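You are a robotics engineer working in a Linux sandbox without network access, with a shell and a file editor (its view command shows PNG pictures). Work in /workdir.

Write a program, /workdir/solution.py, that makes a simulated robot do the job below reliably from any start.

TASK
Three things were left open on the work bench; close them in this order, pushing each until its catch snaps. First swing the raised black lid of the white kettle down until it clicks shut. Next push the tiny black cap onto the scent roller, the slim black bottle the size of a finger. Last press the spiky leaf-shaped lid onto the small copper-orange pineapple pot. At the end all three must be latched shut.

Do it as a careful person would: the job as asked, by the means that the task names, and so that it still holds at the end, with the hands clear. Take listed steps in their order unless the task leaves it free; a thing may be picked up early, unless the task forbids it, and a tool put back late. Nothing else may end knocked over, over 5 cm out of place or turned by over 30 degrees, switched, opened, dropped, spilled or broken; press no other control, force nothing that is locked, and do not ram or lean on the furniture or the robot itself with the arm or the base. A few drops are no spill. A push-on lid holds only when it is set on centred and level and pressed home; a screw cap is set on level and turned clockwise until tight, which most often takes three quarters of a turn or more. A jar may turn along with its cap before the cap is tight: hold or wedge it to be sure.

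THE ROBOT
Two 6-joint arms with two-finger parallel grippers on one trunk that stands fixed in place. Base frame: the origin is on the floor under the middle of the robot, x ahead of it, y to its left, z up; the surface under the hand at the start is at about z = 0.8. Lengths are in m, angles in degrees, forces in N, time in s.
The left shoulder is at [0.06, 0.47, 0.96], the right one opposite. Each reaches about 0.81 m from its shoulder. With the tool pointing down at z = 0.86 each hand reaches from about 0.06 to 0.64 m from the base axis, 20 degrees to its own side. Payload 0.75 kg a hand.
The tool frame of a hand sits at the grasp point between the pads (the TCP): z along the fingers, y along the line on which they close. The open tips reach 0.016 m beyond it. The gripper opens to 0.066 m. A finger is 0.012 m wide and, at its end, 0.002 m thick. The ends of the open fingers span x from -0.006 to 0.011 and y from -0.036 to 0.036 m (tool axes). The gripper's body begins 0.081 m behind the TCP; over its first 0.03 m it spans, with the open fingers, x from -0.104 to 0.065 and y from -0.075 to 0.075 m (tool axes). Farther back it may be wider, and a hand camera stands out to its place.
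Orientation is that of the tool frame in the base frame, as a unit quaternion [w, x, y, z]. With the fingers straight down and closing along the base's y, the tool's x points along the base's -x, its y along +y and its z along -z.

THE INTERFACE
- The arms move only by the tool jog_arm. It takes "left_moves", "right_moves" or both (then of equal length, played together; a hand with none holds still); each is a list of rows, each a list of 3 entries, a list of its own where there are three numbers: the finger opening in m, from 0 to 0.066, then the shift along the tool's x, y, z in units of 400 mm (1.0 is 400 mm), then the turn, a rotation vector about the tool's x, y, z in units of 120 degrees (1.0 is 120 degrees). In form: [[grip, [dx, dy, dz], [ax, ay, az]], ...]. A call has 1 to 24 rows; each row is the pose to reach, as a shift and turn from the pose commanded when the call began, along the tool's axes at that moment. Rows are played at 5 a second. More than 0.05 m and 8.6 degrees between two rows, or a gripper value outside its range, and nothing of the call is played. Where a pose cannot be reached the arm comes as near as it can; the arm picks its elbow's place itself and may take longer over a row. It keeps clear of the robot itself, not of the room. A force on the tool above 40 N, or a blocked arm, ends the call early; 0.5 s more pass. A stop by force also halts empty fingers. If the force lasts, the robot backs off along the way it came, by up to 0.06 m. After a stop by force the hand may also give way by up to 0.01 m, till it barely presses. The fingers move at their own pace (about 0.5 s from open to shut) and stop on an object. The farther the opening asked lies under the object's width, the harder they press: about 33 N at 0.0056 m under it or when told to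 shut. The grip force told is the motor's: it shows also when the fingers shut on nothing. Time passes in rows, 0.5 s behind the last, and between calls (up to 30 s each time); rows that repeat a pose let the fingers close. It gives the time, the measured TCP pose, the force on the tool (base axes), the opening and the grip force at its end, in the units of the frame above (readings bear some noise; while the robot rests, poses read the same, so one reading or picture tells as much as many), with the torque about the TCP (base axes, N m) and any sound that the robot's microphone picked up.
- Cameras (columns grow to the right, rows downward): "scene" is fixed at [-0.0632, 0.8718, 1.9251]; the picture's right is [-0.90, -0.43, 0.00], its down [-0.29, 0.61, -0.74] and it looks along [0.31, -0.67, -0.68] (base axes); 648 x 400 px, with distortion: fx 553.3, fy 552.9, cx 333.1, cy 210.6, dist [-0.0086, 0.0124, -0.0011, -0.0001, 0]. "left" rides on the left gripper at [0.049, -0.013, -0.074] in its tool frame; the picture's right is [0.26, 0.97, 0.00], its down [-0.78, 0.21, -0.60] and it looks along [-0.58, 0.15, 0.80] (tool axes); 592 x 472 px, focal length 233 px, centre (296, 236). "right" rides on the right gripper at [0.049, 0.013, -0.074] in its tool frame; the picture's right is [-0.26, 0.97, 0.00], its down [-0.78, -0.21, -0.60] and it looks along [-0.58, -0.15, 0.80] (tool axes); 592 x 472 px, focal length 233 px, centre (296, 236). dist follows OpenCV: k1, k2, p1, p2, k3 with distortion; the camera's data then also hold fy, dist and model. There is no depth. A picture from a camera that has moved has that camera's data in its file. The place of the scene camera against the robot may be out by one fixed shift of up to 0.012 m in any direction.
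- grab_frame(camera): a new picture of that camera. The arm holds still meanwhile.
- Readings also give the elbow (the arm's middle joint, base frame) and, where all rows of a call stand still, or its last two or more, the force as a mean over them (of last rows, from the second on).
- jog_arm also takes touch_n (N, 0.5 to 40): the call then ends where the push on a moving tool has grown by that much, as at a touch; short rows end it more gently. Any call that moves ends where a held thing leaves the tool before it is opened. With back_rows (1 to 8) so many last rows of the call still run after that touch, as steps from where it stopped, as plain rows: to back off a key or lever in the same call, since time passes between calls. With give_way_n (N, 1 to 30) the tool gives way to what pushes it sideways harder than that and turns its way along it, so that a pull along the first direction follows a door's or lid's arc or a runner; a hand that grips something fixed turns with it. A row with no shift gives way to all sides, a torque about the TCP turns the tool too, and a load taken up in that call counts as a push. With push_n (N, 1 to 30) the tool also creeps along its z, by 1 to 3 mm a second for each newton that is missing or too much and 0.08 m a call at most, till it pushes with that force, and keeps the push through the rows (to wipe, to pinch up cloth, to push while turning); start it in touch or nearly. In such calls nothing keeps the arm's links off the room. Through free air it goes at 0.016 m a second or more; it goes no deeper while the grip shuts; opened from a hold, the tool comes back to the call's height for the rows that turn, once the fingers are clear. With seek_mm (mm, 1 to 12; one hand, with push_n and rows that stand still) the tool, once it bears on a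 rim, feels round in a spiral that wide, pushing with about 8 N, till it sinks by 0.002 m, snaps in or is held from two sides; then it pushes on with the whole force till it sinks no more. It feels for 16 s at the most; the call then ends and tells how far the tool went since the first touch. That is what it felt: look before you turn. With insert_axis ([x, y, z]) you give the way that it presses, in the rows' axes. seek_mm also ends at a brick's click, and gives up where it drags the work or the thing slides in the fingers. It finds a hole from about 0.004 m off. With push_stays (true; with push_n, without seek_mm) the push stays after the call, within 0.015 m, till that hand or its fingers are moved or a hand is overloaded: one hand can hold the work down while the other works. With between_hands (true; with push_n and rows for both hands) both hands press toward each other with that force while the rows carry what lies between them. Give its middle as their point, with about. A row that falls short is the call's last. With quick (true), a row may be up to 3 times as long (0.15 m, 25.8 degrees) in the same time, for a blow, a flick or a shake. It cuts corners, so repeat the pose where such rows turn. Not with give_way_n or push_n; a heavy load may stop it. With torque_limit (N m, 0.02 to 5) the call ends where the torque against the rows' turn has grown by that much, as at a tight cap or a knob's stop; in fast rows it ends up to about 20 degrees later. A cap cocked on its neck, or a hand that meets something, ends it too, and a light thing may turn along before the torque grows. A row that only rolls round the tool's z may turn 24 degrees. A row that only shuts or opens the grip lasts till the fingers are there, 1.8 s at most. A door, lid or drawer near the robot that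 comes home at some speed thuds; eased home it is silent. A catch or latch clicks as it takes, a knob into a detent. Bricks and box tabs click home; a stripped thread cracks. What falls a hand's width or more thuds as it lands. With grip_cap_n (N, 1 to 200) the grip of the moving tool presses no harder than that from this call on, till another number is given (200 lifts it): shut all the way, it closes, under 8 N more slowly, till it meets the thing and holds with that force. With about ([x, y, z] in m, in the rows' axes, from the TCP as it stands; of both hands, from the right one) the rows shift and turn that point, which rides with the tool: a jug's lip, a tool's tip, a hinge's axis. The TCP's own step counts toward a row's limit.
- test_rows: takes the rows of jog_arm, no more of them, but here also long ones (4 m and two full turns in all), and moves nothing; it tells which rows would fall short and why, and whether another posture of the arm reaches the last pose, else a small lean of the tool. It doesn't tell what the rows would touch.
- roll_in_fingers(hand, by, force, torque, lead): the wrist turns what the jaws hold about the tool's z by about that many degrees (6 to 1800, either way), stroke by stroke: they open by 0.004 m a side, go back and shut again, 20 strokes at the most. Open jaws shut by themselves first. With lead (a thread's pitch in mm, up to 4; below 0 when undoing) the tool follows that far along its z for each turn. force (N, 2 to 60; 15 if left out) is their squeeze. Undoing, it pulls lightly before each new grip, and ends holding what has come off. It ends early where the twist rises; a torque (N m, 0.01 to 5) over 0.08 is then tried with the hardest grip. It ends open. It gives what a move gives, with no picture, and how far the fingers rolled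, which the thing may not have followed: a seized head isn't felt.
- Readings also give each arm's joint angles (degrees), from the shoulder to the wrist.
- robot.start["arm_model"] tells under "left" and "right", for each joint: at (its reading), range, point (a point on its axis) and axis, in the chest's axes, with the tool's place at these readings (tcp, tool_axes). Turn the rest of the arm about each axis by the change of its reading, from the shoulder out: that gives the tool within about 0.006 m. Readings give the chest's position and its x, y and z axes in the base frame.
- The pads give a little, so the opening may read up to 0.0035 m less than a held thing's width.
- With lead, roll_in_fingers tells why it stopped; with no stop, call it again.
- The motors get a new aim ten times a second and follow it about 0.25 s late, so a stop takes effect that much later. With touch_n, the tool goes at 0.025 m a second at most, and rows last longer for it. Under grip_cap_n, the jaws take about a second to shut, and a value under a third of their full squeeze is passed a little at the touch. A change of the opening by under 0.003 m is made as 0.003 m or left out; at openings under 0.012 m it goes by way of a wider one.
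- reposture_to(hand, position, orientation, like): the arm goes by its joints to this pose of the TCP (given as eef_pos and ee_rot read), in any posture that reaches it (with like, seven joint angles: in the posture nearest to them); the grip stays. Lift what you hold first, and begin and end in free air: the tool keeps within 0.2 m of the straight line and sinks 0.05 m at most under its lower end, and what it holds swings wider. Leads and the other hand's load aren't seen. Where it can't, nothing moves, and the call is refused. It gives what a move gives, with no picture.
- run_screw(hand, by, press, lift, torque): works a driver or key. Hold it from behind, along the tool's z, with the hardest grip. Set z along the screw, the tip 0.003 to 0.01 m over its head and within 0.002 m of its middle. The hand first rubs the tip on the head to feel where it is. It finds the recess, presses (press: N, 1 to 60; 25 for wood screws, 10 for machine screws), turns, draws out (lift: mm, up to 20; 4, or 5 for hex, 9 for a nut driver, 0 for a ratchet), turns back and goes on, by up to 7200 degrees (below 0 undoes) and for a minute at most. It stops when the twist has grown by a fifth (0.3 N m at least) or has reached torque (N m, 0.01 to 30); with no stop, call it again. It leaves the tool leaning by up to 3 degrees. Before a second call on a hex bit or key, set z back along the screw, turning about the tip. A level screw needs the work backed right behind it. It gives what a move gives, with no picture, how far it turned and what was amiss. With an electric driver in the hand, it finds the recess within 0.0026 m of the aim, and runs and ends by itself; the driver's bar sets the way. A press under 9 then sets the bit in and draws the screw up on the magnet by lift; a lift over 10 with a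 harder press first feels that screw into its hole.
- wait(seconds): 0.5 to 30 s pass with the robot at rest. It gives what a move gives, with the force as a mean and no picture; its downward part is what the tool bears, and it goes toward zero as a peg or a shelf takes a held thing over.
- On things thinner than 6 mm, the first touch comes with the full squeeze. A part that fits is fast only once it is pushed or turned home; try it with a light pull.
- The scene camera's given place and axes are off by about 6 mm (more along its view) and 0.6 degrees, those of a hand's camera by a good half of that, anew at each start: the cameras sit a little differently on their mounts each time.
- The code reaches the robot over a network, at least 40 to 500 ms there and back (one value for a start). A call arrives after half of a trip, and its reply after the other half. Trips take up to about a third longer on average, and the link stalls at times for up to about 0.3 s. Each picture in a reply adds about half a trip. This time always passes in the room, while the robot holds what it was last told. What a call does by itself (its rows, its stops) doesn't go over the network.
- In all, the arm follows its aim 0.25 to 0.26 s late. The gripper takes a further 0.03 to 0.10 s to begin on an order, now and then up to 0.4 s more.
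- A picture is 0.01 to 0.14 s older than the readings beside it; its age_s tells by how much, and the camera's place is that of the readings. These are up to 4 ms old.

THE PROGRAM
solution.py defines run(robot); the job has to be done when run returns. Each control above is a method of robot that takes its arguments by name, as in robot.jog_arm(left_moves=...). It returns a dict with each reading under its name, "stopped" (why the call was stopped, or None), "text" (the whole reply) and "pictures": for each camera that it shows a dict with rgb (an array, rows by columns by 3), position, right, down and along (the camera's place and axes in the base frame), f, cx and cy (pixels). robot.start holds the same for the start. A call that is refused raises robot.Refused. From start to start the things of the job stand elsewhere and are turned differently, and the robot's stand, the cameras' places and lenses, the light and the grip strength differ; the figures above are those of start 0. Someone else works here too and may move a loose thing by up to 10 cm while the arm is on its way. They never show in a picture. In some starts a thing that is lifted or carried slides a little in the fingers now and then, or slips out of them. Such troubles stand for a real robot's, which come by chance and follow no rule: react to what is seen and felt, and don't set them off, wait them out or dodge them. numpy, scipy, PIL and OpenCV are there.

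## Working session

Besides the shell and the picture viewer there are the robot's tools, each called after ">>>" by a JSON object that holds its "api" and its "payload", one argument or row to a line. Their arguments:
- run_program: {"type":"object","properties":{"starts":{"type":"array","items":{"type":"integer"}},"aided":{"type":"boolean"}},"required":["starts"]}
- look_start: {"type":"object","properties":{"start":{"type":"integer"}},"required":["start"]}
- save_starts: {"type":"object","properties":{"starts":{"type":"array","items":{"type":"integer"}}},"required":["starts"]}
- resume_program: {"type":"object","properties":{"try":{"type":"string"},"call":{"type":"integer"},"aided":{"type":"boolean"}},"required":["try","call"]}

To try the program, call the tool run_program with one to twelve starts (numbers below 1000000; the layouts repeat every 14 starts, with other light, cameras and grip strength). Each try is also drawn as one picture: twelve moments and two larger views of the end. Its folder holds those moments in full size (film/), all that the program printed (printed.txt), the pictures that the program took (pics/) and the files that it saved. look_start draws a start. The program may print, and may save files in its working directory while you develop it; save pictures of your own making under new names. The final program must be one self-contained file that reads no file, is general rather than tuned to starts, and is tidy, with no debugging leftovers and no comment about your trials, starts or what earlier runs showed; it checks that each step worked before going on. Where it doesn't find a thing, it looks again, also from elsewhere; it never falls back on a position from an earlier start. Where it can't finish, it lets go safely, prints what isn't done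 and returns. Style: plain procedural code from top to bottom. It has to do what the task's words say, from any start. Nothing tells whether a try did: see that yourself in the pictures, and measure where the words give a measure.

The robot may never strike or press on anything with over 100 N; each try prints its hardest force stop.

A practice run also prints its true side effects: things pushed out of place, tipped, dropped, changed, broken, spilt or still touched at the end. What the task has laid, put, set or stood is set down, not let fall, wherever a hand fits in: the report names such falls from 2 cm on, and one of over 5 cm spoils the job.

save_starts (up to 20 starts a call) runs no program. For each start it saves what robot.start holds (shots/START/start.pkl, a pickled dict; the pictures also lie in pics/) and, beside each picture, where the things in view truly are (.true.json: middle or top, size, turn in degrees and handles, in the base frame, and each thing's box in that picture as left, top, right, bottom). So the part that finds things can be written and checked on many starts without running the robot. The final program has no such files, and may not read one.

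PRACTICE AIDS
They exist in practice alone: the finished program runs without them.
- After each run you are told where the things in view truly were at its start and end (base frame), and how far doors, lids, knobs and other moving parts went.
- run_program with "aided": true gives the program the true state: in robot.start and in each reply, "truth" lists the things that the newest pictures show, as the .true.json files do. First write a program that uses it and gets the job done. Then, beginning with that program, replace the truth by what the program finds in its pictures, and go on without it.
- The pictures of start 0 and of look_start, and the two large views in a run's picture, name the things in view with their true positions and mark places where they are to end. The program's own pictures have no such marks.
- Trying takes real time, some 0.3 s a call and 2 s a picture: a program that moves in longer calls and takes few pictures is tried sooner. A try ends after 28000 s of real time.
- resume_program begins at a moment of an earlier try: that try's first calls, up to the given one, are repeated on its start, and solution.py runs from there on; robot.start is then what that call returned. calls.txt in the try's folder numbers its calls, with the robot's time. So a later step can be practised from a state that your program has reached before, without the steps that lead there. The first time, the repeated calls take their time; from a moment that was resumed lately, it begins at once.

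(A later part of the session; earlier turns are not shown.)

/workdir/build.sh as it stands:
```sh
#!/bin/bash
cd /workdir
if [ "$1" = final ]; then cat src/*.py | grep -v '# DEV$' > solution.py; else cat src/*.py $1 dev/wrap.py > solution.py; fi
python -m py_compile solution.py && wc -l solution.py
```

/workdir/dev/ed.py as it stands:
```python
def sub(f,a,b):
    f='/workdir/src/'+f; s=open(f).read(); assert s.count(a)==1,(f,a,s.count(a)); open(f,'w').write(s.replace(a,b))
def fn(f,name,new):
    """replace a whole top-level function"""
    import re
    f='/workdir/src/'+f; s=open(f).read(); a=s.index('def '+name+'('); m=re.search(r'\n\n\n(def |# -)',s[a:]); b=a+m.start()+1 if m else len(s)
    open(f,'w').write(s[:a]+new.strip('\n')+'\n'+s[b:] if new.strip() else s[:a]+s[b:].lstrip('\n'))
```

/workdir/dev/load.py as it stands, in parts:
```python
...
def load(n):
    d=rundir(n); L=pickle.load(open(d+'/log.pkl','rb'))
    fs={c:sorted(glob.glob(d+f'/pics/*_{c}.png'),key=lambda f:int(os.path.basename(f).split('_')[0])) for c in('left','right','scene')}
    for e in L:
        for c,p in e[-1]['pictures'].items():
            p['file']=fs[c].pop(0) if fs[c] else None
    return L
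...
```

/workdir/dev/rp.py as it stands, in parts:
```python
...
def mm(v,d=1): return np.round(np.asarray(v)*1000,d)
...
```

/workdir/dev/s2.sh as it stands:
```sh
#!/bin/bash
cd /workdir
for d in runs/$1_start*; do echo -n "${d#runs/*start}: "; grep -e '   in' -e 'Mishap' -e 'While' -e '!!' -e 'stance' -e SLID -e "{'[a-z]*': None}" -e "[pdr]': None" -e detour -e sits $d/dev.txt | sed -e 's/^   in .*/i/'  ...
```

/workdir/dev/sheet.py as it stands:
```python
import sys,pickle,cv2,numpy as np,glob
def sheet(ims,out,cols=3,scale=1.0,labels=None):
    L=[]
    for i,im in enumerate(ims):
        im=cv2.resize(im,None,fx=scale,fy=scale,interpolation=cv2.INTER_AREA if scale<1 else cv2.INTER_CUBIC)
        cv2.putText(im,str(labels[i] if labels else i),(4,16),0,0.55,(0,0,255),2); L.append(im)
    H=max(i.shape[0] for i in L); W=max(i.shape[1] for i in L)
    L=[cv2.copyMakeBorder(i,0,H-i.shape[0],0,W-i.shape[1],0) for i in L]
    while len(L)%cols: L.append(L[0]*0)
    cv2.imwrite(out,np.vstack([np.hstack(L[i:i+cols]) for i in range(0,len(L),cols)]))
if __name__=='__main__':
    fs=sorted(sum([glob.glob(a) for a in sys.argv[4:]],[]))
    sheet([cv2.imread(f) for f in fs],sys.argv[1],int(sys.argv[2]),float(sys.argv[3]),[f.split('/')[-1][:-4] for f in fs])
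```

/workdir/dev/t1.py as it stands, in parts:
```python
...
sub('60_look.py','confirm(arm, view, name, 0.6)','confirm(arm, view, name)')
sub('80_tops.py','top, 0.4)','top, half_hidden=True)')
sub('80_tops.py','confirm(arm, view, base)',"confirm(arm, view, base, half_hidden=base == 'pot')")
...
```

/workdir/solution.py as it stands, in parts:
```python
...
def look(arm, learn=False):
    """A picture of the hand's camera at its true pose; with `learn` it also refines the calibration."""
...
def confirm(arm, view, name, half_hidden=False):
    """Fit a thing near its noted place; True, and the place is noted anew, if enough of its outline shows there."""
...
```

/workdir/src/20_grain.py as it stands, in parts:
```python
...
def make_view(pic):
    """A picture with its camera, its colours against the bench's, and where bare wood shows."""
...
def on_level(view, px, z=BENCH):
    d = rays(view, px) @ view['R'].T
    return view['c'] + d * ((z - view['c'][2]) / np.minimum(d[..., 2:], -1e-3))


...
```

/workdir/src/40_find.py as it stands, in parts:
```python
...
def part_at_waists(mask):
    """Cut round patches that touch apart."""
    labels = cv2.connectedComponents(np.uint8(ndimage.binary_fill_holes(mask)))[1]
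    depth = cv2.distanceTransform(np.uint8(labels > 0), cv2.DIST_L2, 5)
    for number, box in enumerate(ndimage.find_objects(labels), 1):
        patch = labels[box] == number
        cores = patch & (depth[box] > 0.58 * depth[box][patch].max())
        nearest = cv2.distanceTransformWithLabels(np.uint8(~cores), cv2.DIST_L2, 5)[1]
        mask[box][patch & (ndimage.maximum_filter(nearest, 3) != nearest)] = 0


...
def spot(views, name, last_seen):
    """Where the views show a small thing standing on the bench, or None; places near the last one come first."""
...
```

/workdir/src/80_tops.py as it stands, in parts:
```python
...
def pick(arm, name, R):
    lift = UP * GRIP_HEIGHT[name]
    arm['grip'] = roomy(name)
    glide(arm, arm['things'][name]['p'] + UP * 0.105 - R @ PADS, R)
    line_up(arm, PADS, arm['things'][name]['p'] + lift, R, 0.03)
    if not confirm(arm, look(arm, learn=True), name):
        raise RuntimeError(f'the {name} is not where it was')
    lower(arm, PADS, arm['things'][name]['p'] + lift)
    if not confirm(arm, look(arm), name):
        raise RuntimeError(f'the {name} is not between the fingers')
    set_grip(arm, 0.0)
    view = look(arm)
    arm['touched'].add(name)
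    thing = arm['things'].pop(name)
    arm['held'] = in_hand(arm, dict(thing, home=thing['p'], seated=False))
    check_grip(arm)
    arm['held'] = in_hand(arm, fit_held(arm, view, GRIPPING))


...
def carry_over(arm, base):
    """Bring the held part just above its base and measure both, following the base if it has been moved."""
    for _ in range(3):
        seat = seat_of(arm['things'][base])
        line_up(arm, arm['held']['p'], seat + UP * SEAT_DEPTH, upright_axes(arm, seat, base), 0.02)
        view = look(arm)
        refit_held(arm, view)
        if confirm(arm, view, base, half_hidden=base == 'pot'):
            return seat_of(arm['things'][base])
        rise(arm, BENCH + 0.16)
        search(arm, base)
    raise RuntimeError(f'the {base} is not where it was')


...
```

```bash
cd /workdir && dev/s2.sh 029; for s in 314176 314172; do echo; grep -e '^  lid ' -e '^  pot ' -e spotted -e plan -e Mishap -e calibration runs/029_start$s/dev.txt | cut -c1-170; done
```

```text
314172: click c0.1 ii i snap s0.72 c0.0 ii snap s0.94 
314176: click c0.0 ii i snap s0.74 {'pot': None} {'pot': None} c0.0 ii i snap s0.92 
314190: click c0.0 ii i snap s0.75 c0.0 ii ii snap s0.88 
314193: click c0.0 ii i snap s0.73 c0.0 ii i snap s0.91 
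314204: click c0.0 ii i s0.77 snap s0.77 c0.0 c0.1 ii ii snap s0.84 
314207: click c0.0 ii i snap s0.73 c0.0 ii i snap s0.92 

calibration [-0.1 -0.1  1.5  0.7 -0.8  0.1 -0.  -0.2] [-0.6 -2.9  3.3] 8
calibration [-0.2  0.   1.1 -0.7 -2.6  0.2 -0.  -0.2] [ 6.5  0.8 -3.6] 7
spotted {'cap': (array([ 401., -167.]), 0.92), 'roller': (array([ 341., -111.]), 0.87), 'lid': (array([ 472., -387.]), 0.85), 'pot': (array([ 565., -349.]), 0.94)}
spotted {'pot': None, 'roller': (array([ 340., -111.]), 0.92)}
spotted {'pot': None, 'roller': (array([ 340., -111.]), 0.96)}
spotted {'pot': (array([ 562., -347.]), 0.83), 'cap': (array([ 399., -167.]), 0.86)}
spotted {'pot': None, 'cap': (array([ 399., -167.]), 0.87)}
plan [0.7, 0.2, 0.0, 0.2, 1.1, 3.8, 9.2, 13.6]
spotted {'pot': (array([ 564., -350.]), 0.88)}
spotted {'pot': None}
spotted {'pot': None}
calibration [-0.2  0.5  1.1 -0.8 -2.6  0.1 -0.2  0.1] [ 6.7  0.9 -3.9] 24
spotted {'pot': (array([ 506., -337.]), 0.86)}
spotted {'pot': (array([ 506., -337.]), 0.89)}
spotted {'pot': (array([ 506., -337.]), 0.89)}
  pot [ 506.1 -337.3] moved [0.1 0.1] [1.   0.83]
spotted {'pot': (array([ 505., -338.]), 0.88), 'lid': (array([ 470., -387.]), 0.81)}
spotted {'pot': (array([ 505., -338.]), 0.86), 'lid': (array([ 470., -388.]), 0.8)}
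  lid [ 470.7 -387.1] moved [0.3 0.4] [0.86 0.24]
plan [0.8, 0.4, 0.3, 0.7, 1.6, 3.5, 7.4, 12.7]
  lid [ 470.7 -387. ] moved [-0.1  0.1] [0.92 0.2 ]
  lid [ 470.  -387.3] moved [-0.6 -0.3] [0.93 0.32]
  pot [ 505.8 -337.6] moved [0.7 0.6] [1.   0.82]

calibration [-0.2 -0.1 -2.5  0.1 -1.3  0.3 -0.  -0. ] [ 3.3 -2.9 -5.6] 8
calibration [ 0.1 -0.2  0.3  0.2 -0.  -0.3  0.4 -0.1] [-3.   0.7  1.4] 7
spotted {'cap': (array([ 398., -169.]), 0.92), 'roller': (array([ 365., -145.]), 0.88), 'lid': (array([ 468., -389.]), 0.85), 'pot': (array([ 612., -360.]), 0.94)}
spotted {'roller': (array([ 366., -144.]), 0.84), 'pot': None}
spotted {'roller': (array([ 366., -144.]), 0.86), 'pot': None}
spotted {'pot': (array([ 609., -356.]), 0.77), 'cap': (array([ 399., -170.]), 0.85)}
spotted {'pot': None, 'cap': (array([ 399., -169.]), 0.85)}
plan [2.1, 1.9, 2.1, 2.7, 3.6, 5.4, 9.5, 13.7]
spotted {'pot': (array([ 616., -359.]), 0.89)}
spotted {'pot': (array([ 616., -360.]), 0.89)}
  pot [ 616.2 -359.6] moved [-0.3 -0.1] [0.81 0.81]
spotted {'pot': (array([ 614., -360.]), 0.88), 'lid': (array([ 469., -389.]), 0.8)}
spotted {'pot': (array([ 614., -360.]), 0.87), 'lid': (array([ 469., -389.]), 0.79)}
  lid [ 469.9 -388.6] moved [0.5 0.1] [0.87 0.15]
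plan [2.0, 0.4, 0.0, 0.2, 1.1, 3.3, 7.1, 9.9]
  lid [ 469.9 -388.8] moved [-0.  -0.2] [0.94 0.14]
  lid [ 471.4 -389. ] moved [ 1.5 -0.2] [0.64 0.32]
  pot [ 615.6 -359.4] moved [2.1 0.4] [0.66 0.71]
```

```bash
cd /workdir && cat > dev/sp3.py <<'E'
import sys,json; sys.path.insert(0,'/workdir/dev')
import rp
from rp import *
new=rp.part_at_waists
for f in sorted(glob.glob('runs/028_start314176/pics/*_right.png')):
    if not 121<=int(f[-13:-10])<=158: continue
    p=json.load(open(f[:-4]+'.json')); p['rgb']=cv2.imread(f)[:,:,::-1].copy()
    out=[]
    for g in (lambda m:None,new):
        rp.part_at_waists=g
        v=make_view(p); v['hidden']=np.zeros(v['black'].shape,bool)
        out.append([t and (mm(t['p'][:2],0).tolist(),round(t['score'],2)) for t in (spot([v],k,None) for k in ('lid','pot'))])
    print(f[-13:-10],'old',[bool(x) for x in out[0]],'new',out[1])
E
python dev/sp3.py
for k in cap pot roller; do echo $k; for d in runs/0{21,22,24,25,29}_*; do grep "^  $k " $d/dev.txt | sed 's/.*\] \[\([0-9.]*\).*/\1/' | sort -n | head -1; done | sort -n | head -14 | tr '\n' ' '; echo; done
```

```text
121 old [False, False] new [([476.0, -391.0], 0.81), ([535.0, -415.0], 0.88)]
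124 old [True, True] new [([478.0, -393.0], 0.81), ([537.0, -417.0], 0.88)]
126 old [False, False] new [([476.0, -390.0], 0.81), ([535.0, -415.0], 0.88)]
128 old [False, False] new [([477.0, -391.0], 0.82), ([536.0, -415.0], 0.87)]
131 old [True, True] new [([479.0, -393.0], 0.81), ([538.0, -418.0], 0.89)]
133 old [False, False] new [([475.0, -391.0], 0.8), ([534.0, -415.0], 0.88)]
135 old [False, False] new [([477.0, -390.0], 0.81), ([536.0, -415.0], 0.88)]
140 old [False, True] new [None, ([536.0, -412.0], 0.88)]
142 old [False, True] new [None, ([537.0, -413.0], 0.89)]
145 old [False, False] new [([477.0, -391.0], 0.81), ([536.0, -415.0], 0.88)]
147 old [True, True] new [([478.0, -393.0], 0.81), ([538.0, -417.0], 0.89)]
149 old [False, False] new [([475.0, -391.0], 0.8), ([535.0, -415.0], 0.88)]
151 old [False, False] new [([477.0, -391.0], 0.81), ([536.0, -415.0], 0.88)]
154 old [True, True] new [([478.0, -393.0], 0.81), ([538.0, -417.0], 0.89)]
156 old [False, False] new [([475.0, -391.0], 0.8), ([535.0, -415.0], 0.88)]
158 old [False, False] new [([477.0, -391.0], 0.81), ([536.0, -415.0], 0.88)]
cap
0.49 0.55 0.6 0.61 0.61 0.65 0.65 0.65 0.65 0.69 0.69 0.7 0.7 0.71 
pot
0. 0. 0. 0. 0. 0. 0.46 0.48 0.53 0.66 0.72 0.74 0.75 0.76 
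roller
0.69 0.71 0.72 0.73 0.73 0.73 0.74 0.74 0.74 0.74 0.74 0.74 0.74 0.75 
```

```bash
cd /workdir && for i in 1 2 3 4; do echo -n "cap #$i: "; for d in runs/0{21,22,24,25,29}_*; do grep "^  cap " $d/dev.txt | sed 's/.*\] \[\([0-9.]*\).*/\1/' | sed -n ${i}p; done | sort -n | head -12 | tr '\n' ' '; echo; done; echo -n "pot#1: "; for d in runs/0{21,22,24,25,29}_*; do grep "^  pot " $d/dev.txt | sed 's/.*\] \[\([0-9.]*\).*/\1/' | sed -n 1p; done | sort -n | head -12 | tr '\n' ' '; echo; echo -n "sits: "; cat runs/0{21,22,24,25,29}_*/dev.txt | grep '  sits' | sed 's/.*\] \[\([0-9.]*\).*/\1/' | sort -n | head -12 | tr '\n' ' '
```

```text
cap #1: 0.9 0.92 0.92 0.92 0.92 0.93 0.93 0.94 0.94 0.94 0.94 0.95 
cap #2: 0.82 0.86 0.88 0.91 0.92 0.92 0.92 0.93 0.93 0.93 0.93 0.93 
cap #3: 0.78 0.8 0.83 0.85 0.85 0.89 0.91 0.94 0.95 0.95 0.95 0.96 
cap #4: 0.49 0.55 0.6 0.61 0.61 0.65 0.65 0.65 0.65 0.69 0.69 0.7 
pot#1: 0.81 0.96 0.96 0.98 0.98 0.98 1. 1. 1. 1. 1. 1. 
sits: 0.71 0.71 0.72 0.72 0.72 0.72 0.72 0.72 0.72 0.72 0.73 0.73 
```

```bash
cd /workdir && sed -i 's/half_hidden/lenient/g' src/*.py && cd dev && python - <<'E'
from ed import *
sub('80_tops.py', "if not confirm(arm, look(arm), name):", "if not confirm(arm, look(arm), name, lenient=name == 'lid'):")
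sub('40_find.py', '"""Cut round patches that touch apart."""', '"""Where two round patches touch, cut the mask between them."""')
E
cd /workdir && ./build.sh final && mkdir -p keep/src30 && cp src/*.py keep/src30/ && cp solution.py keep/solution30.py && md5sum solution.py && grep -n -e 'DEV' -e '\bmm(' -e '\bdg(' -e 'open(' -e truth -e 'print(' -e lenient solution.py
```

```text
1241 solution.py
6f6a28b542874383ac3dc5207a3bf2df  solution.py
911:def confirm(arm, view, name, lenient=False):
914:    if thing['seen'][0] < (0.4 if lenient else 0.6):
1069:    if not confirm(arm, look(arm), name, lenient=name == 'lid'):
1098:        if confirm(arm, view, base, lenient=base == 'pot'):
1173:    if not confirm(arm, look(arm), top, lenient=True):
1204:            print('While coming clear:', trouble)
1215:            print('Mishap:', trouble)
1241:    print('Not latched shut: ' + ', '.join(still_open) if still_open else 'All three are latched shut.')
```

>>> {"api": "run_program", "payload": {
  "starts": [271830,271831,271832,271833,271834,271835,271836,271837,271838,271839,271840,271841]
}}

```text
start 271830: the program ran to its end; ended at 156 s after 136 calls; force stops 0; side effects: none; picture: runs/030_start271830/film.png
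truly, at the start (base frame, m): kettle lid middle [0.397, 0.129, 1.056], turned to 81.9 degrees (shut 0.0, open 82.0); scent roller middle [0.404, -0.094, 0.824], turned -80.0 degrees; pineapple pot middle [0.54, -0.266, 0.833], turned -36.0 degrees; roller cap middle [0.4, -0.17, 0.81], turned 0.0 degrees; pineapple lid middle [0.47, -0.39, 0.823], turned 0.0 degrees; kettle switch middle [0.395, 0.227, 0.822], turned to -0.0 degrees (shut 0.0, open 14.0)
truly, at the end (base frame, m): kettle lid middle [0.447, 0.129, 0.999], turned to -0.0 degrees (shut 0.0, open 82.0); scent roller middle [0.404, -0.094, 0.824], turned -80.0 degrees; pineapple pot middle [0.54, -0.266, 0.833], turned -36.0 degrees; roller cap middle [0.404, -0.094, 0.853], turned 6.0 degrees; pineapple lid middle [0.54, -0.266, 0.883], turned 12.0 degrees; kettle switch middle [0.395, 0.227, 0.822], turned to 0.0 degrees (shut 0.0, open 14.0); add key middle [0.531, -0.505, 0.859], slid to -0.0 (shut 0.0, open 0.002); kettle middle [0.419, 0.13, 0.898], turned 180.0 degrees; start key middle [0.531, -0.545, 0.859], slid to -0.0 (shut 0.0, open 0.002)
truly, parts that move: kettle lid turns from 0 (shut) to 82 (open) degrees: 81.9 at the start, -0 to 81.9 on the way, -0 at the end; kettle switch turns from 0 (shut) to 14 (open) degrees: -0 at the start, -0 to -0 on the way, 0 at the end; add key slides from 0 (shut) to 2 (open) mm: -0 at the start, -0 to -0 on the way, -0 at the end; start key slides from 0 (shut) to 2 (open) mm: -0 at the start, -0 to -0 on the way, -0 at the end; clear key slides from 0 (shut) to 2 (open) mm: -0 at the start, -0 to -0 on the way, -0 at the end; mat spray trigger turns from 0 (shut) to 20 (open) degrees: -0 at the start, -0 to -0 on the way, -0 at the end
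All three are latched shut.

start 271831: the program ran to its end; ended at 255 s after 163 calls; force stops 0; side effects: none; picture: runs/030_start271831/film.png
truly, at the start (base frame, m): kettle lid middle [0.397, 0.079, 1.056], turned to 81.9 degrees (shut 0.0, open 82.0); scent roller middle [0.447, -0.278, 0.824], turned -179.0 degrees; pineapple pot middle [0.513, -0.29, 0.833], turned -40.0 degrees; roller cap middle [0.4, -0.22, 0.81], turned 0.0 degrees
truly, at the end (base frame, m): kettle lid middle [0.447, 0.079, 0.999], turned to -0.0 degrees (shut 0.0, open 82.0); scent roller middle [0.446, -0.277, 0.824], turned -178.0 degrees; pineapple pot middle [0.512, -0.29, 0.833], turned -40.0 degrees; roller cap middle [0.446, -0.277, 0.853], turned -9.0 degrees; pineapple lid middle [0.512, -0.29, 0.883], turned 17.0 degrees; kettle middle [0.419, 0.08, 0.898], turned -180.0 degrees; kettle switch middle [0.394, 0.177, 0.822], turned to 0.0 degrees (shut 0.0, open 14.0); add key middle [0.531, -0.555, 0.859], slid to -0.0 (shut 0.0, open 0.002)
truly, parts that move: kettle lid turns from 0 (shut) to 82 (open) degrees: 81.9 at the start, -0 to 81.9 on the way, -0 at the end; kettle switch turns from 0 (shut) to 14 (open) degrees: -0 at the start, -0 to -0 on the way, 0 at the end; add key slides from 0 (shut) to 2 (open) mm: -0 at the start, -0 to -0 on the way, -0 at the end; mat spray trigger turns from 0 (shut) to 20 (open) degrees: -0 at the start, -0 to -0 on the way, -0 at the end; start key slides from 0 (shut) to 2 (open) mm: -0 at the start, -0 to -0 on the way, -0 at the end; clear key slides from 0 (shut) to 2 (open) mm: -0 at the start, -0 to -0 on the way, -0 at the end
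All three are latched shut.

start 271832: the program ran to its end; ended at 155 s after 138 calls; force stops 0; side effects: none; picture: runs/030_start271832/film.png
truly, at the start (base frame, m): kettle lid middle [0.397, 0.079, 1.056], turned to 81.9 degrees (shut 0.0, open 82.0); scent roller middle [0.482, -0.183, 0.824], turned -174.0 degrees; pineapple pot middle [0.506, -0.337, 0.833], turned 94.0 degrees; roller cap middle [0.4, -0.22, 0.81], turned 0.0 degrees
truly, at the end (base frame, m): kettle lid middle [0.447, 0.079, 0.999], turned to -0.0 degrees (shut 0.0, open 82.0); scent roller middle [0.482, -0.183, 0.824], turned -174.0 degrees; pineapple pot middle [0.506, -0.336, 0.833], turned 95.0 degrees; pineapple lid middle [0.506, -0.336, 0.883], turned 13.0 degrees; roller cap middle [0.482, -0.183, 0.853], turned -2.0 degrees; kettle middle [0.419, 0.08, 0.898], turned -180.0 degrees; kettle switch middle [0.395, 0.177, 0.822], turned to 0.0 degrees (shut 0.0, open 14.0)
truly, parts that move: kettle lid turns from 0 (shut) to 82 (open) degrees: 81.9 at the start, -0 to 81.9 on the way, -0 at the end; kettle switch turns from 0 (shut) to 14 (open) degrees: -0 at the start, -0 to -0 on the way, 0 at the end; add key slides from 0 (shut) to 2 (open) mm: -0 at the start, -0 to -0 on the way, -0 at the end; start key slides from 0 (shut) to 2 (open) mm: -0 at the start, -0 to -0 on the way, -0 at the end; mat spray trigger turns from 0 (shut) to 20 (open) degrees: -0 at the start, -0 to -0 on the way, -0 at the end; clear key slides from 0 (shut) to 2 (open) mm: -0 at the start, -0 to -0 on the way, -0 at the end
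All three are latched shut.

start 271833: the program ran to its end; ended at 197 s after 157 calls; force stops 0; side effects: none; picture: runs/030_start271833/film.png
truly, at the start (base frame, m): kettle lid middle [0.397, 0.129, 1.056], turned to 81.9 degrees (shut 0.0, open 82.0); scent roller middle [0.48, 0.018, 0.824], turned 26.0 degrees; pineapple pot middle [0.547, -0.218, 0.833], turned 26.0 degrees; roller cap middle [0.4, -0.17, 0.81], turned 0.0 degrees; pineapple lid middle [0.47, -0.39, 0.823], turned 0.0 degrees; kettle switch middle [0.395, 0.227, 0.822], turned to -0.0 degrees (shut 0.0, open 14.0)
truly, at the end (base frame, m): kettle lid middle [0.447, 0.129, 0.999], turned to -0.0 degrees (shut 0.0, open 82.0); scent roller middle [0.48, 0.017, 0.824], turned 26.0 degrees; pineapple pot middle [0.472, -0.222, 0.833], turned 27.0 degrees; pineapple lid middle [0.472, -0.222, 0.883], turned 19.0 degrees; roller cap middle [0.48, 0.017, 0.853], turned 8.0 degrees; kettle switch middle [0.395, 0.227, 0.822], turned to 0.0 degrees (shut 0.0, open 14.0); add key middle [0.531, -0.505, 0.859], slid to -0.0 (shut 0.0, open 0.002); kettle middle [0.419, 0.13, 0.898], turned -180.0 degrees
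truly, parts that move: kettle lid turns from 0 (shut) to 82 (open) degrees: 81.9 at the start, -0 to 81.9 on the way, -0 at the end; kettle switch turns from 0 (shut) to 14 (open) degrees: -0 at the start, -0 to -0 on the way, 0 at the end; add key slides from 0 (shut) to 2 (open) mm: -0 at the start, -0 to -0 on the way, -0 at the end; start key slides from 0 (shut) to 2 (open) mm: -0 at the start, -0 to -0 on the way, -0 at the end; mat spray trigger turns from 0 (shut) to 20 (open) degrees: -0 at the start, -0 to -0 on the way, -0 at the end; clear key slides from 0 (shut) to 2 (open) mm: -0 at the start, -0 to -0 on the way, -0 at the end
All three are latched shut.

start 271834: the program ran to its end; ended at 205 s after 161 calls; force stops 0; side effects: none; picture: runs/030_start271834/film.png
truly, at the start (base frame, m): kettle lid middle [0.397, 0.129, 1.056], turned to 81.9 degrees (shut 0.0, open 82.0); scent roller middle [0.415, -0.143, 0.824], turned -92.0 degrees; pineapple pot middle [0.596, -0.206, 0.833], turned 1.0 degrees; roller cap middle [0.4, -0.17, 0.81], turned 0.0 degrees; pineapple lid middle [0.47, -0.39, 0.823], turned 0.0 degrees; kettle switch middle [0.395, 0.227, 0.822], turned to -0.0 degrees (shut 0.0, open 14.0)
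truly, at the end (base frame, m): kettle lid middle [0.447, 0.129, 0.999], turned to -0.0 degrees (shut 0.0, open 82.0); scent roller middle [0.415, -0.143, 0.824], turned -92.0 degrees; pineapple pot middle [0.596, -0.206, 0.833], turned 1.0 degrees; roller cap middle [0.4, -0.17, 0.81], turned 0.0 degrees; pineapple lid middle [0.47, -0.39, 0.823], turned 0.0 degrees; kettle switch middle [0.394, 0.227, 0.822], turned to 0.0 degrees (shut 0.0, open 14.0); add key middle [0.531, -0.505, 0.859], slid to -0.0 (shut 0.0, open 0.002); kettle middle [0.419, 0.13, 0.898], turned -180.0 degrees; start key middle [0.531, -0.545, 0.859], slid to -0.0 (shut 0.0, open 0.002)
truly, parts that move: kettle lid turns from 0 (shut) to 82 (open) degrees: 81.9 at the start, -0 to 81.9 on the way, -0 at the end; kettle switch turns from 0 (shut) to 14 (open) degrees: -0 at the start, -0 to -0 on the way, 0 at the end; add key slides from 0 (shut) to 2 (open) mm: -0 at the start, -0 to -0 on the way, -0 at the end; start key slides from 0 (shut) to 2 (open) mm: -0 at the start, -0 to -0 on the way, -0 at the end; mat spray trigger turns from 0 (shut) to 20 (open) degrees: -0 at the start, -0 to -0 on the way, -0 at the end; clear key slides from 0 (shut) to 2 (open) mm: -0 at the start, -0 to -0 on the way, -0 at the end
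Mishap: the roller is not seen on the bench
Mishap: the roller is not seen on the bench
Mishap: the roller is not seen on the bench
Mishap: the roller is not seen on the bench
Not latched shut: the scent roller, the pineapple pot

start 271835: the program ran to its end; ended at 225 s after 157 calls; force stops 0; side effects: none; picture: runs/030_start271835/film.png
truly, at the start (base frame, m): kettle lid middle [0.397, 0.129, 1.056], turned to 81.9 degrees (shut 0.0, open 82.0); scent roller middle [0.342, -0.105, 0.824], turned -5.0 degrees; pineapple pot middle [0.479, -0.234, 0.833], turned 75.0 degrees; roller cap middle [0.4, -0.17, 0.81], turned 0.0 degrees; kettle switch middle [0.395, 0.227, 0.822], turned to -0.0 degrees (shut 0.0, open 14.0); pineapple lid middle [0.47, -0.39, 0.823], turned 0.0 degrees
truly, at the end (base frame, m): kettle lid middle [0.447, 0.129, 0.999], turned to -0.0 degrees (shut 0.0, open 82.0); scent roller middle [0.342, -0.104, 0.824], turned -5.0 degrees; pineapple pot middle [0.478, -0.234, 0.833], turned 75.0 degrees; pineapple lid middle [0.478, -0.234, 0.883], turned 18.0 degrees; roller cap middle [0.342, -0.104, 0.853], turned 11.0 degrees; kettle switch middle [0.395, 0.227, 0.822], turned to 0.0 degrees (shut 0.0, open 14.0); add key middle [0.531, -0.505, 0.859], slid to -0.0 (shut 0.0, open 0.002); kettle middle [0.419, 0.13, 0.898], turned -180.0 degrees; start key middle [0.531, -0.545, 0.859], slid to -0.0 (shut 0.0, open 0.002)
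truly, parts that move: kettle lid turns from 0 (shut) to 82 (open) degrees: 81.9 at the start, -0 to 81.9 on the way, -0 at the end; kettle switch turns from 0 (shut) to 14 (open) degrees: -0 at the start, -0 to -0 on the way, 0 at the end; add key slides from 0 (shut) to 2 (open) mm: -0 at the start, -0 to -0 on the way, -0 at the end; start key slides from 0 (shut) to 2 (open) mm: -0 at the start, -0 to -0 on the way, -0 at the end; middle bench drawer slides from 0 (shut) to 360 (open) mm: 0 at the start, 0 to 0 on the way, 0 at the end; mat spray trigger turns from 0 (shut) to 20 (open) degrees: -0 at the start, -0 to -0 on the way, -0 at the end; clear key slides from 0 (shut) to 2 (open) mm: -0 at the start, -0 to -0 on the way, -0 at the end
All three are latched shut.

start 271836: the program ran to its end; ended at 173 s after 138 calls; force stops 0; side effects: none; picture: runs/030_start271836/film.png
truly, at the start (base frame, m): kettle lid middle [0.397, 0.129, 1.056], turned to 81.9 degrees (shut 0.0, open 82.0); scent roller middle [0.367, -0.145, 0.824], turned -144.0 degrees; pineapple pot middle [0.616, -0.361, 0.833], turned -178.0 degrees; roller cap middle [0.4, -0.17, 0.81], turned 0.0 degrees; kettle switch middle [0.395, 0.227, 0.822], turned to -0.0 degrees (shut 0.0, open 14.0); pineapple lid middle [0.47, -0.39, 0.823], turned 0.0 degrees
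truly, at the end (base frame, m): kettle lid middle [0.447, 0.129, 0.999], turned to -0.0 degrees (shut 0.0, open 82.0); scent roller middle [0.366, -0.145, 0.824], turned -144.0 degrees; pineapple pot middle [0.616, -0.361, 0.833], turned -178.0 degrees; roller cap middle [0.366, -0.145, 0.853], turned -64.0 degrees; pineapple lid middle [0.616, -0.361, 0.883], turned -1.0 degrees; kettle switch middle [0.395, 0.227, 0.822], turned to 0.0 degrees (shut 0.0, open 14.0); add key middle [0.531, -0.505, 0.859], slid to -0.0 (shut 0.0, open 0.002); kettle middle [0.419, 0.13, 0.898], turned -180.0 degrees; start key middle [0.531, -0.545, 0.859], slid to -0.0 (shut 0.0, open 0.002)
truly, parts that move: kettle lid turns from 0 (shut) to 82 (open) degrees: 81.9 at the start, -0 to 81.9 on the way, -0 at the end; kettle switch turns from 0 (shut) to 14 (open) degrees: -0 at the start, -0 to -0 on the way, 0 at the end; add key slides from 0 (shut) to 2 (open) mm: -0 at the start, -0 to -0 on the way, -0 at the end; start key slides from 0 (shut) to 2 (open) mm: -0 at the start, -0 to -0 on the way, -0 at the end; mat spray trigger turns from 0 (shut) to 20 (open) degrees: -0 at the start, -0 to -0 on the way, -0 at the end; clear key slides from 0 (shut) to 2 (open) mm: -0 at the start, -0 to -0 on the way, -0 at the end
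All three are latched shut.

start 271837: the program ran to its end; ended at 167 s after 145 calls; force stops 0; side effects: none; picture: runs/030_start271837/film.png
truly, at the start (base frame, m): kettle lid middle [0.397, 0.129, 1.056], turned to 81.9 degrees (shut 0.0, open 82.0); scent roller middle [0.372, -0.107, 0.824], turned 99.0 degrees; pineapple pot middle [0.604, -0.221, 0.833], turned 109.0 degrees; roller cap middle [0.4, -0.17, 0.81], turned 0.0 degrees; kettle switch middle [0.395, 0.227, 0.822], turned to -0.0 degrees (shut 0.0, open 14.0); pineapple lid middle [0.47, -0.39, 0.823], turned 0.0 degrees
truly, at the end (base frame, m): kettle lid middle [0.447, 0.129, 0.999], turned to -0.0 degrees (shut 0.0, open 82.0); scent roller middle [0.372, -0.107, 0.824], turned 99.0 degrees; pineapple pot middle [0.604, -0.221, 0.833], turned 109.0 degrees; roller cap middle [0.372, -0.107, 0.853], turned 8.0 degrees; pineapple lid middle [0.604, -0.221, 0.883], turned 13.0 degrees; add key middle [0.531, -0.505, 0.859], slid to -0.0 (shut 0.0, open 0.002); kettle switch middle [0.395, 0.227, 0.822], turned to 0.0 degrees (shut 0.0, open 14.0); start key middle [0.531, -0.545, 0.859], slid to -0.0 (shut 0.0, open 0.002); kettle middle [0.419, 0.13, 0.898], turned -180.0 degrees; hold timer middle [0.525, -0.545, 0.829], turned -90.0 degrees
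truly, parts that move: kettle lid turns from 0 (shut) to 82 (open) degrees: 81.9 at the start, -0 to 81.9 on the way, -0 at the end; kettle switch turns from 0 (shut) to 14 (open) degrees: -0 at the start, -0 to -0 on the way, 0 at the end; add key slides from 0 (shut) to 2 (open) mm: -0 at the start, -0 to -0 on the way, -0 at the end; start key slides from 0 (shut) to 2 (open) mm: -0 at the start, -0 to -0 on the way, -0 at the end; mat spray trigger turns from 0 (shut) to 20 (open) degrees: -0 at the start, -0 to -0 on the way, -0 at the end; clear key slides from 0 (shut) to 2 (open) mm: -0 at the start, -0 to -0 on the way, -0 at the end
All three are latched shut.

start 271838: the program ran to its end; ended at 203 s after 148 calls; force stops 0; side effects: none; picture: runs/030_start271838/film.png
truly, at the start (base frame, m): kettle lid middle [0.397, 0.129, 1.056], turned to 81.9 degrees (shut 0.0, open 82.0); scent roller middle [0.463, -0.134, 0.824], turned -42.0 degrees; pineapple pot middle [0.556, -0.197, 0.833], turned 177.0 degrees; roller cap middle [0.4, -0.17, 0.81], turned 0.0 degrees; pineapple lid middle [0.47, -0.39, 0.823], turned 0.0 degrees; kettle switch middle [0.395, 0.227, 0.822], turned to -0.0 degrees (shut 0.0, open 14.0)
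truly, at the end (base frame, m): kettle lid middle [0.447, 0.129, 0.999], turned to -0.0 degrees (shut 0.0, open 82.0); scent roller middle [0.463, -0.134, 0.824], turned -42.0 degrees; pineapple pot middle [0.611, -0.199, 0.833], turned 176.0 degrees; roller cap middle [0.463, -0.134, 0.853], turned -1.0 degrees; pineapple lid middle [0.611, -0.199, 0.883], turned 15.0 degrees; kettle switch middle [0.395, 0.227, 0.822], turned to 0.0 degrees (shut 0.0, open 14.0); add key middle [0.531, -0.505, 0.859], slid to -0.0 (shut 0.0, open 0.002); kettle middle [0.419, 0.13, 0.898], turned -180.0 degrees; start key middle [0.531, -0.545, 0.859], slid to -0.0 (shut 0.0, open 0.002); hold timer middle [0.525, -0.545, 0.829], turned -90.0 degrees
truly, parts that move: kettle lid turns from 0 (shut) to 82 (open) degrees: 81.9 at the start, -0 to 81.9 on the way, -0 at the end; kettle switch turns from 0 (shut) to 14 (open) degrees: -0 at the start, -0 to -0 on the way, 0 at the end; add key slides from 0 (shut) to 2 (open) mm: -0 at the start, -0 to -0 on the way, -0 at the end; start key slides from 0 (shut) to 2 (open) mm: -0 at the start, -0 to -0 on the way, -0 at the end; mat spray trigger turns from 0 (shut) to 20 (open) degrees: -0 at the start, -0 to -0 on the way, -0 at the end; clear key slides from 0 (shut) to 2 (open) mm: -0 at the start, -0 to -0 on the way, -0 at the end
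All three are latched shut.

start 271839: the program ran to its end; ended at 168 s after 142 calls; force stops 0; side effects: none; picture: runs/030_start271839/film.png
truly, at the start (base frame, m): kettle lid middle [0.397, 0.129, 1.056], turned to 81.9 degrees (shut 0.0, open 82.0); scent roller middle [0.431, -0.202, 0.824], turned 56.0 degrees; pineapple pot middle [0.595, -0.339, 0.833], turned -110.0 degrees; roller cap middle [0.4, -0.17, 0.81], turned 0.0 degrees; pineapple lid middle [0.47, -0.39, 0.823], turned 0.0 degrees; kettle switch middle [0.395, 0.227, 0.822], turned to -0.0 degrees (shut 0.0, open 14.0)
truly, at the end (base frame, m): kettle lid middle [0.447, 0.13, 0.999], turned to -0.0 degrees (shut 0.0, open 82.0); scent roller middle [0.432, -0.204, 0.824], turned 55.0 degrees; pineapple pot middle [0.594, -0.338, 0.833], turned -110.0 degrees; roller cap middle [0.432, -0.204, 0.853], turned 44.0 degrees; pineapple lid middle [0.594, -0.338, 0.883], turned 2.0 degrees; kettle switch middle [0.394, 0.227, 0.822], turned to 0.0 degrees (shut 0.0, open 14.0); add key middle [0.531, -0.505, 0.859], slid to -0.0 (shut 0.0, open 0.002); kettle middle [0.419, 0.13, 0.898], turned -180.0 degrees; start key middle [0.531, -0.545, 0.859], slid to -0.0 (shut 0.0, open 0.002)
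truly, parts that move: kettle lid turns from 0 (shut) to 82 (open) degrees: 81.9 at the start, -0 to 81.9 on the way, -0 at the end; kettle switch turns from 0 (shut) to 14 (open) degrees: -0 at the start, -0 to -0 on the way, 0 at the end; add key slides from 0 (shut) to 2 (open) mm: -0 at the start, -0 to -0 on the way, -0 at the end; start key slides from 0 (shut) to 2 (open) mm: -0 at the start, -0 to -0 on the way, -0 at the end; middle bench drawer slides from 0 (shut) to 360 (open) mm: 0 at the start, 0 to 0 on the way, 0 at the end; mat spray trigger turns from 0 (shut) to 20 (open) degrees: -0 at the start, -0 to -0 on the way, -0 at the end; clear key slides from 0 (shut) to 2 (open) mm: -0 at the start, -0 to -0 on the way, -0 at the end
All three are latched shut.

start 271840: the program ran to its end; ended at 169 s after 140 calls; force stops 0; side effects: none; picture: runs/030_start271840/film.png
truly, at the start (base frame, m): kettle lid middle [0.397, 0.129, 1.056], turned to 81.9 degrees (shut 0.0, open 82.0); scent roller middle [0.341, -0.113, 0.824], turned 92.0 degrees; pineapple pot middle [0.564, -0.354, 0.833], turned 173.0 degrees; roller cap middle [0.4, -0.17, 0.81], turned 0.0 degrees; pineapple lid middle [0.47, -0.39, 0.823], turned 0.0 degrees; kettle switch middle [0.395, 0.227, 0.822], turned to -0.0 degrees (shut 0.0, open 14.0)
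truly, at the end (base frame, m): kettle lid middle [0.447, 0.13, 0.999], turned to -0.0 degrees (shut 0.0, open 82.0); scent roller middle [0.34, -0.113, 0.824], turned 92.0 degrees; pineapple pot middle [0.563, -0.354, 0.833], turned 173.0 degrees; roller cap middle [0.34, -0.113, 0.853], turned 10.0 degrees; pineapple lid middle [0.563, -0.354, 0.883], turned 1.0 degrees; kettle switch middle [0.394, 0.227, 0.822], turned to 0.0 degrees (shut 0.0, open 14.0); add key middle [0.531, -0.505, 0.859], slid to -0.0 (shut 0.0, open 0.002); start key middle [0.531, -0.545, 0.859], slid to -0.0 (shut 0.0, open 0.002); kettle middle [0.419, 0.13, 0.898], turned -180.0 degrees
truly, parts that move: kettle lid turns from 0 (shut) to 82 (open) degrees: 81.9 at the start, -0 to 81.9 on the way, -0 at the end; kettle switch turns from 0 (shut) to 14 (open) degrees: -0 at the start, -0 to -0 on the way, 0 at the end; add key slides from 0 (shut) to 2 (open) mm: -0 at the start, -0 to -0 on the way, -0 at the end; start key slides from 0 (shut) to 2 (open) mm: -0 at the start, -0 to -0 on the way, -0 at the end; mat spray trigger turns from 0 (shut) to 20 (open) degrees: -0 at the start, -0 to -0 on the way, -0 at the end; clear key slides from 0 (shut) to 2 (open) mm: -0 at the start, -0 to -0 on the way, -0 at the end
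All three are latched shut.

start 271841: the program ran to its end; ended at 191 s after 159 calls; force stops 0; side effects: none; picture: runs/030_start271841/film.png
truly, at the start (base frame, m): kettle lid middle [0.397, 0.129, 1.056], turned to 81.9 degrees (shut 0.0, open 82.0); scent roller middle [0.457, -0.239, 0.824], turned 79.0 degrees; pineapple pot middle [0.565, -0.34, 0.833], turned 0.0 degrees; roller cap middle [0.4, -0.17, 0.81], turned 0.0 degrees; pineapple lid middle [0.47, -0.39, 0.823], turned 0.0 degrees; kettle switch middle [0.395, 0.227, 0.822], turned to -0.0 degrees (shut 0.0, open 14.0)
truly, at the end (base frame, m): kettle lid middle [0.447, 0.129, 0.999], turned to -0.0 degrees (shut 0.0, open 82.0); scent roller middle [0.456, -0.239, 0.824], turned 79.0 degrees; pineapple pot middle [0.564, -0.339, 0.833], turned 0.0 degrees; roller cap middle [0.456, -0.239, 0.853], turned -12.0 degrees; pineapple lid middle [0.564, -0.339, 0.883], turned 3.0 degrees; kettle switch middle [0.395, 0.227, 0.822], turned to 0.0 degrees (shut 0.0, open 14.0); add key middle [0.531, -0.505, 0.859], slid to -0.0 (shut 0.0, open 0.002); kettle middle [0.419, 0.13, 0.898], turned -180.0 degrees; start key middle [0.531, -0.545, 0.859], slid to -0.0 (shut 0.0, open 0.002)
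truly, parts that move: kettle lid turns from 0 (shut) to 82 (open) degrees: 81.9 at the start, -0 to 81.9 on the way, -0 at the end; kettle switch turns from 0 (shut) to 14 (open) degrees: -0 at the start, -0 to -0 on the way, 0 at the end; add key slides from 0 (shut) to 2 (open) mm: -0 at the start, -0 to -0 on the way, -0 at the end; start key slides from 0 (shut) to 2 (open) mm: -0 at the start, -0 to -0 on the way, -0 at the end; middle bench drawer slides from 0 (shut) to 360 (open) mm: 0 at the start, 0 to 0 on the way, 0 at the end; mat spray trigger turns from 0 (shut) to 20 (open) degrees: -0 at the start, -0 to -0 on the way, -0 at the end; clear key slides from 0 (shut) to 2 (open) mm: -0 at the start, -0 to -0 on the way, -0 at the end
All three are latched shut.
```

```bash
cd /workdir && ls runs/030_start271834/pics | grep right.png | tr '\n' ' '; python - <<'E'
import sys,glob,cv2; sys.path.insert(0,'dev')
from sheet import sheet
fs=sorted(glob.glob('runs/030_start271834/pics/*_right.png'))[1:13]
sheet([cv2.imread(f) for f in fs],'v/f834.png',4,0.75,[f[-13:-10] for f in fs])
E
```

```text
000_right.png 054_right.png 056_right.png 059_right.png 061_right.png 063_right.png 066_right.png 068_right.png 071_right.png 073_right.png 076_right.png 078_right.png 080_right.png 083_right.png 085_right.png 087_right.png 090_right.png 092_right.png 095_right.png 097_right.png 102_right.png 104_right.png 107_right.png 109_right.png 111_right.png 114_right.png 116_right.png 118_right.png 120_right.png 123_right.png 125_right.png 127_right.png 132_right.png 134_right.png 137_right.png 139_right.png 141_right.png 143_right.png 146_right.png 148_right.png 150_right.png 152_right.png 155_right.png 157_right.png 161_right.png 164_right.png 166_right.png 168_right.png 170_right.png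 173_right.png 175_right.png 177_right.png 179_right.png 181_right.png 184_right.png 186_right.png 
```

View /workdir/v/f834.png

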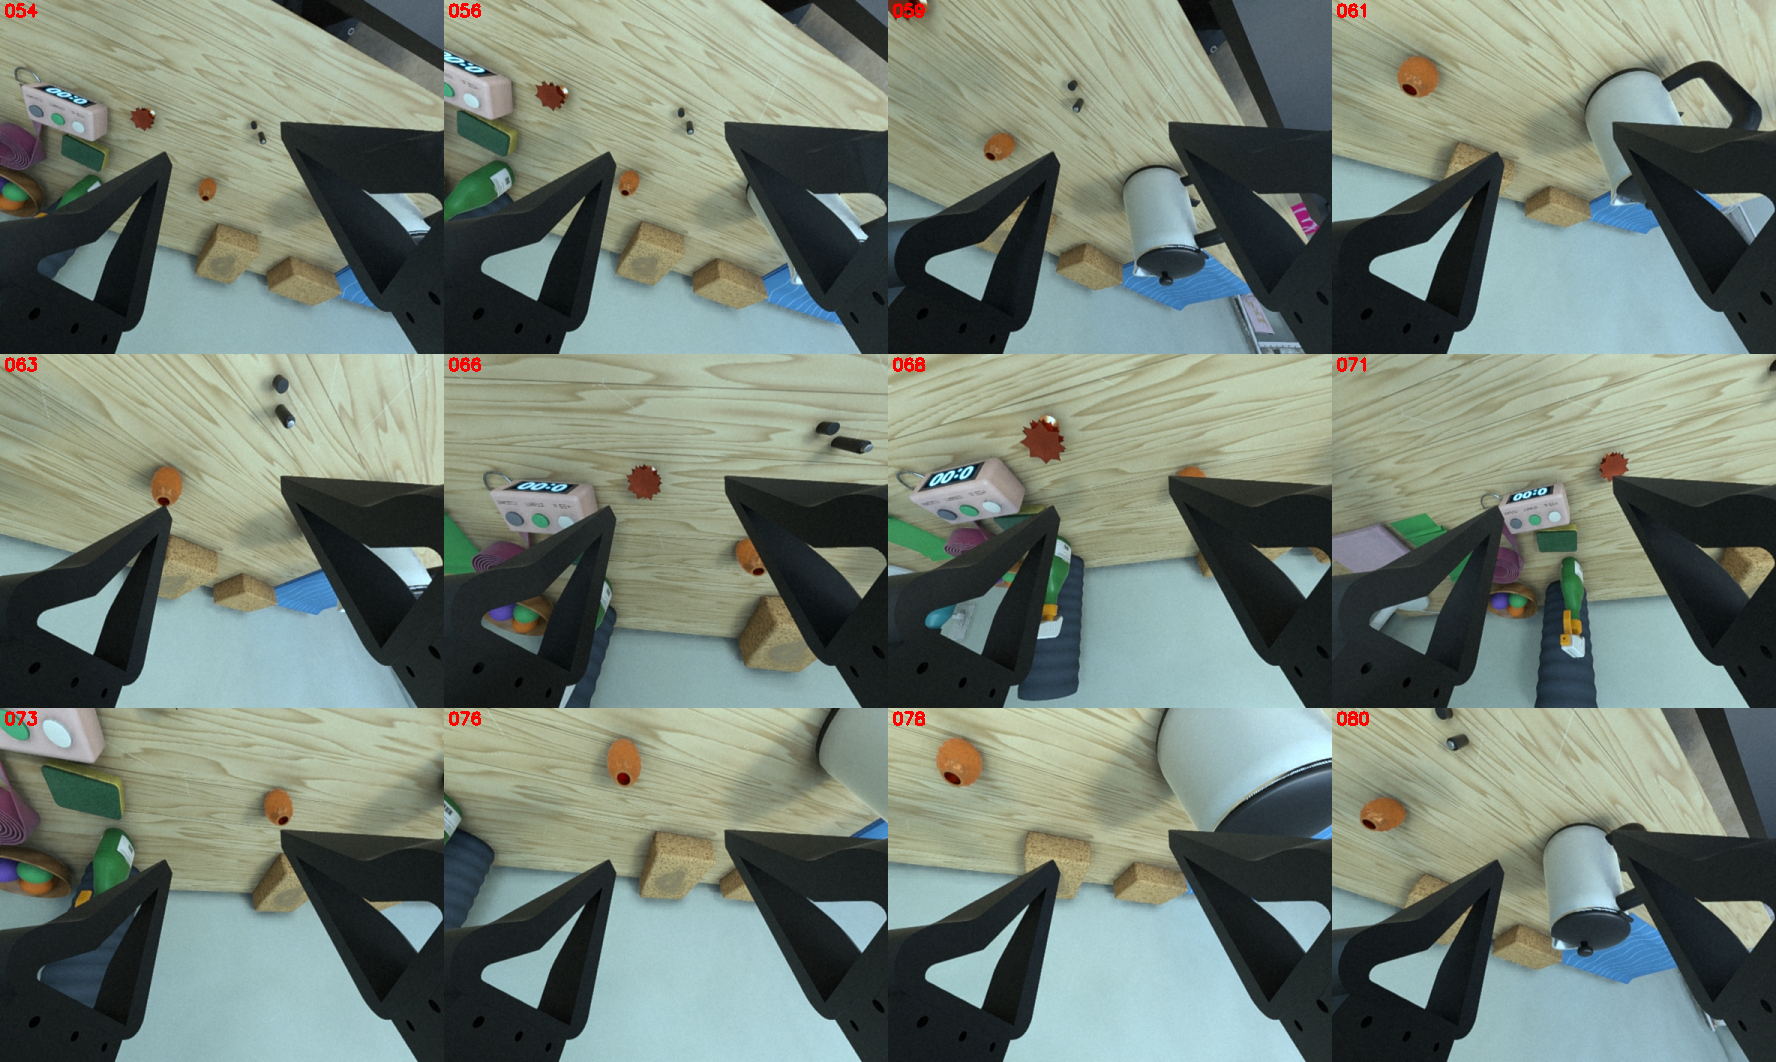

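```bash
cd /workdir && ls shots | wc -l && cat > dev/c1.py <<'E'
import sys,json; sys.path.insert(0,'/workdir/dev')
from rp import *
def pic(f):
    p=json.load(open(f[:-4]+'.json')); p['rgb']=cv2.imread(f)[:,:,::-1].copy(); return p
def raw(p):
    lg = np.log(cv2.GaussianBlur(p['rgb'].astype(np.float32), (0, 0), 0.8) + 8)
    return np.dstack([lg[..., 1], lg[..., 0] - lg[..., 1], lg[..., 1] - lg[..., 2]])
if __name__=='__main__':
  seen={}
  for d in sorted(glob.glob('runs/*_start*'))+sorted(glob.glob('shots/*')):
    s=d.split('start')[-1].split('/')[-1]
    for h in ('left','right'):
        fs=sorted(glob.glob(d+f'/pics/*_{h}.png'))
        if not fs or (s,h) in seen: continue
        p=pic(fs[0]); v=make_view(p); t=raw(p)
        px=np.mgrid[0:592:4,0:472:4].T; P=on_level(v,px); tt=t[::4,::4]
        m=(P[...,0]>0.3)&(P[...,0]<0.7)&(abs(P[...,1])<0.7)&(tt[...,0]>4.3)
        seen[s,h]=np.r_[np.median(tt[m],axis=0),(t-v['tone'])[0,0],m.mean()]
  A=np.array(list(seen.values())); print(len(A)); print('mean',A.mean(0)); print('sd',A.std(0)); print('min',A.min(0)); print('max',A.max(0))
  K=list(seen); e=np.abs(A[:,1:3]-A[:,4:6]).max(1)
  for i in np.argsort(-e)[:8]: print(K[i],A[i])
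  pickle.dump(seen,open('dev/cast.pkl','wb'))
E
python dev/c1.py; grep -n "tone'\]\|tone\[" src/*.py | cut -c1-150
```

```text
20
248
mean [5.17 0.17 0.25 5.15 0.19 0.25 0.22]
sd [0.1  0.04 0.04 0.1  0.03 0.03 0.02]
min [ 4.92 -0.04  0.15  4.89  0.08  0.18  0.18]
max [5.51 0.27 0.37 5.39 0.28 0.36 0.27]
('777002', 'left') [5.51 0.02 0.22 5.32 0.18 0.26 0.2 ]
('271834', 'right') [ 5.19 -0.04  0.16  4.97  0.08  0.32  0.25]
('1005', 'left') [5.49 0.03 0.23 5.3  0.15 0.27 0.21]
('50016', 'right') [5.38 0.08 0.25 5.3  0.17 0.28 0.25]
('314160', 'left') [5.42 0.11 0.27 5.38 0.17 0.27 0.2 ]
('206', 'right') [5.36 0.13 0.25 5.33 0.19 0.27 0.25]
('50012', 'right') [5.35 0.15 0.26 5.31 0.21 0.27 0.25]
('50017', 'left') [5.41 0.13 0.24 5.38 0.17 0.25 0.22]
src/20_grain.py:12:    some = tone[::4, ::4].reshape(-1, 3)
src/20_grain.py:15:    wood = (tone[..., 0] > -0.6) & (abs(tone[..., 1]) < 0.13) & (tone[..., 2] > -0.14) & (tone[..., 2] < 0.35)
src/20_grain.py:18:    black = (tone[..., 0] < -0.7) & (tone[..., 1] < 0.2)
src/20_grain.py:19:    white = (tone[..., 0] > -0.6) & (abs(tone[..., 1] + 0.1) < 0.12) & (abs(tone[..., 2] + 0.29) < 0.16)
src/20_grain.py:22:                white=white, copper=tone[..., 1] > 0.25, K=K, c=c, R=R, read_c=c.copy(), read_R=R)
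src/30_fit.py:44:    tone = sample(view['tone'], lines)
src/30_fit.py:45:    inner, outer = tone[:, 1:-9], tone[:, 9:-1]
src/30_fit.py:56:        face = np.median(sample(view['tone'], (0.6 * px + 0.4 * px.mean(axis=0))[None])[0], axis=0)
```

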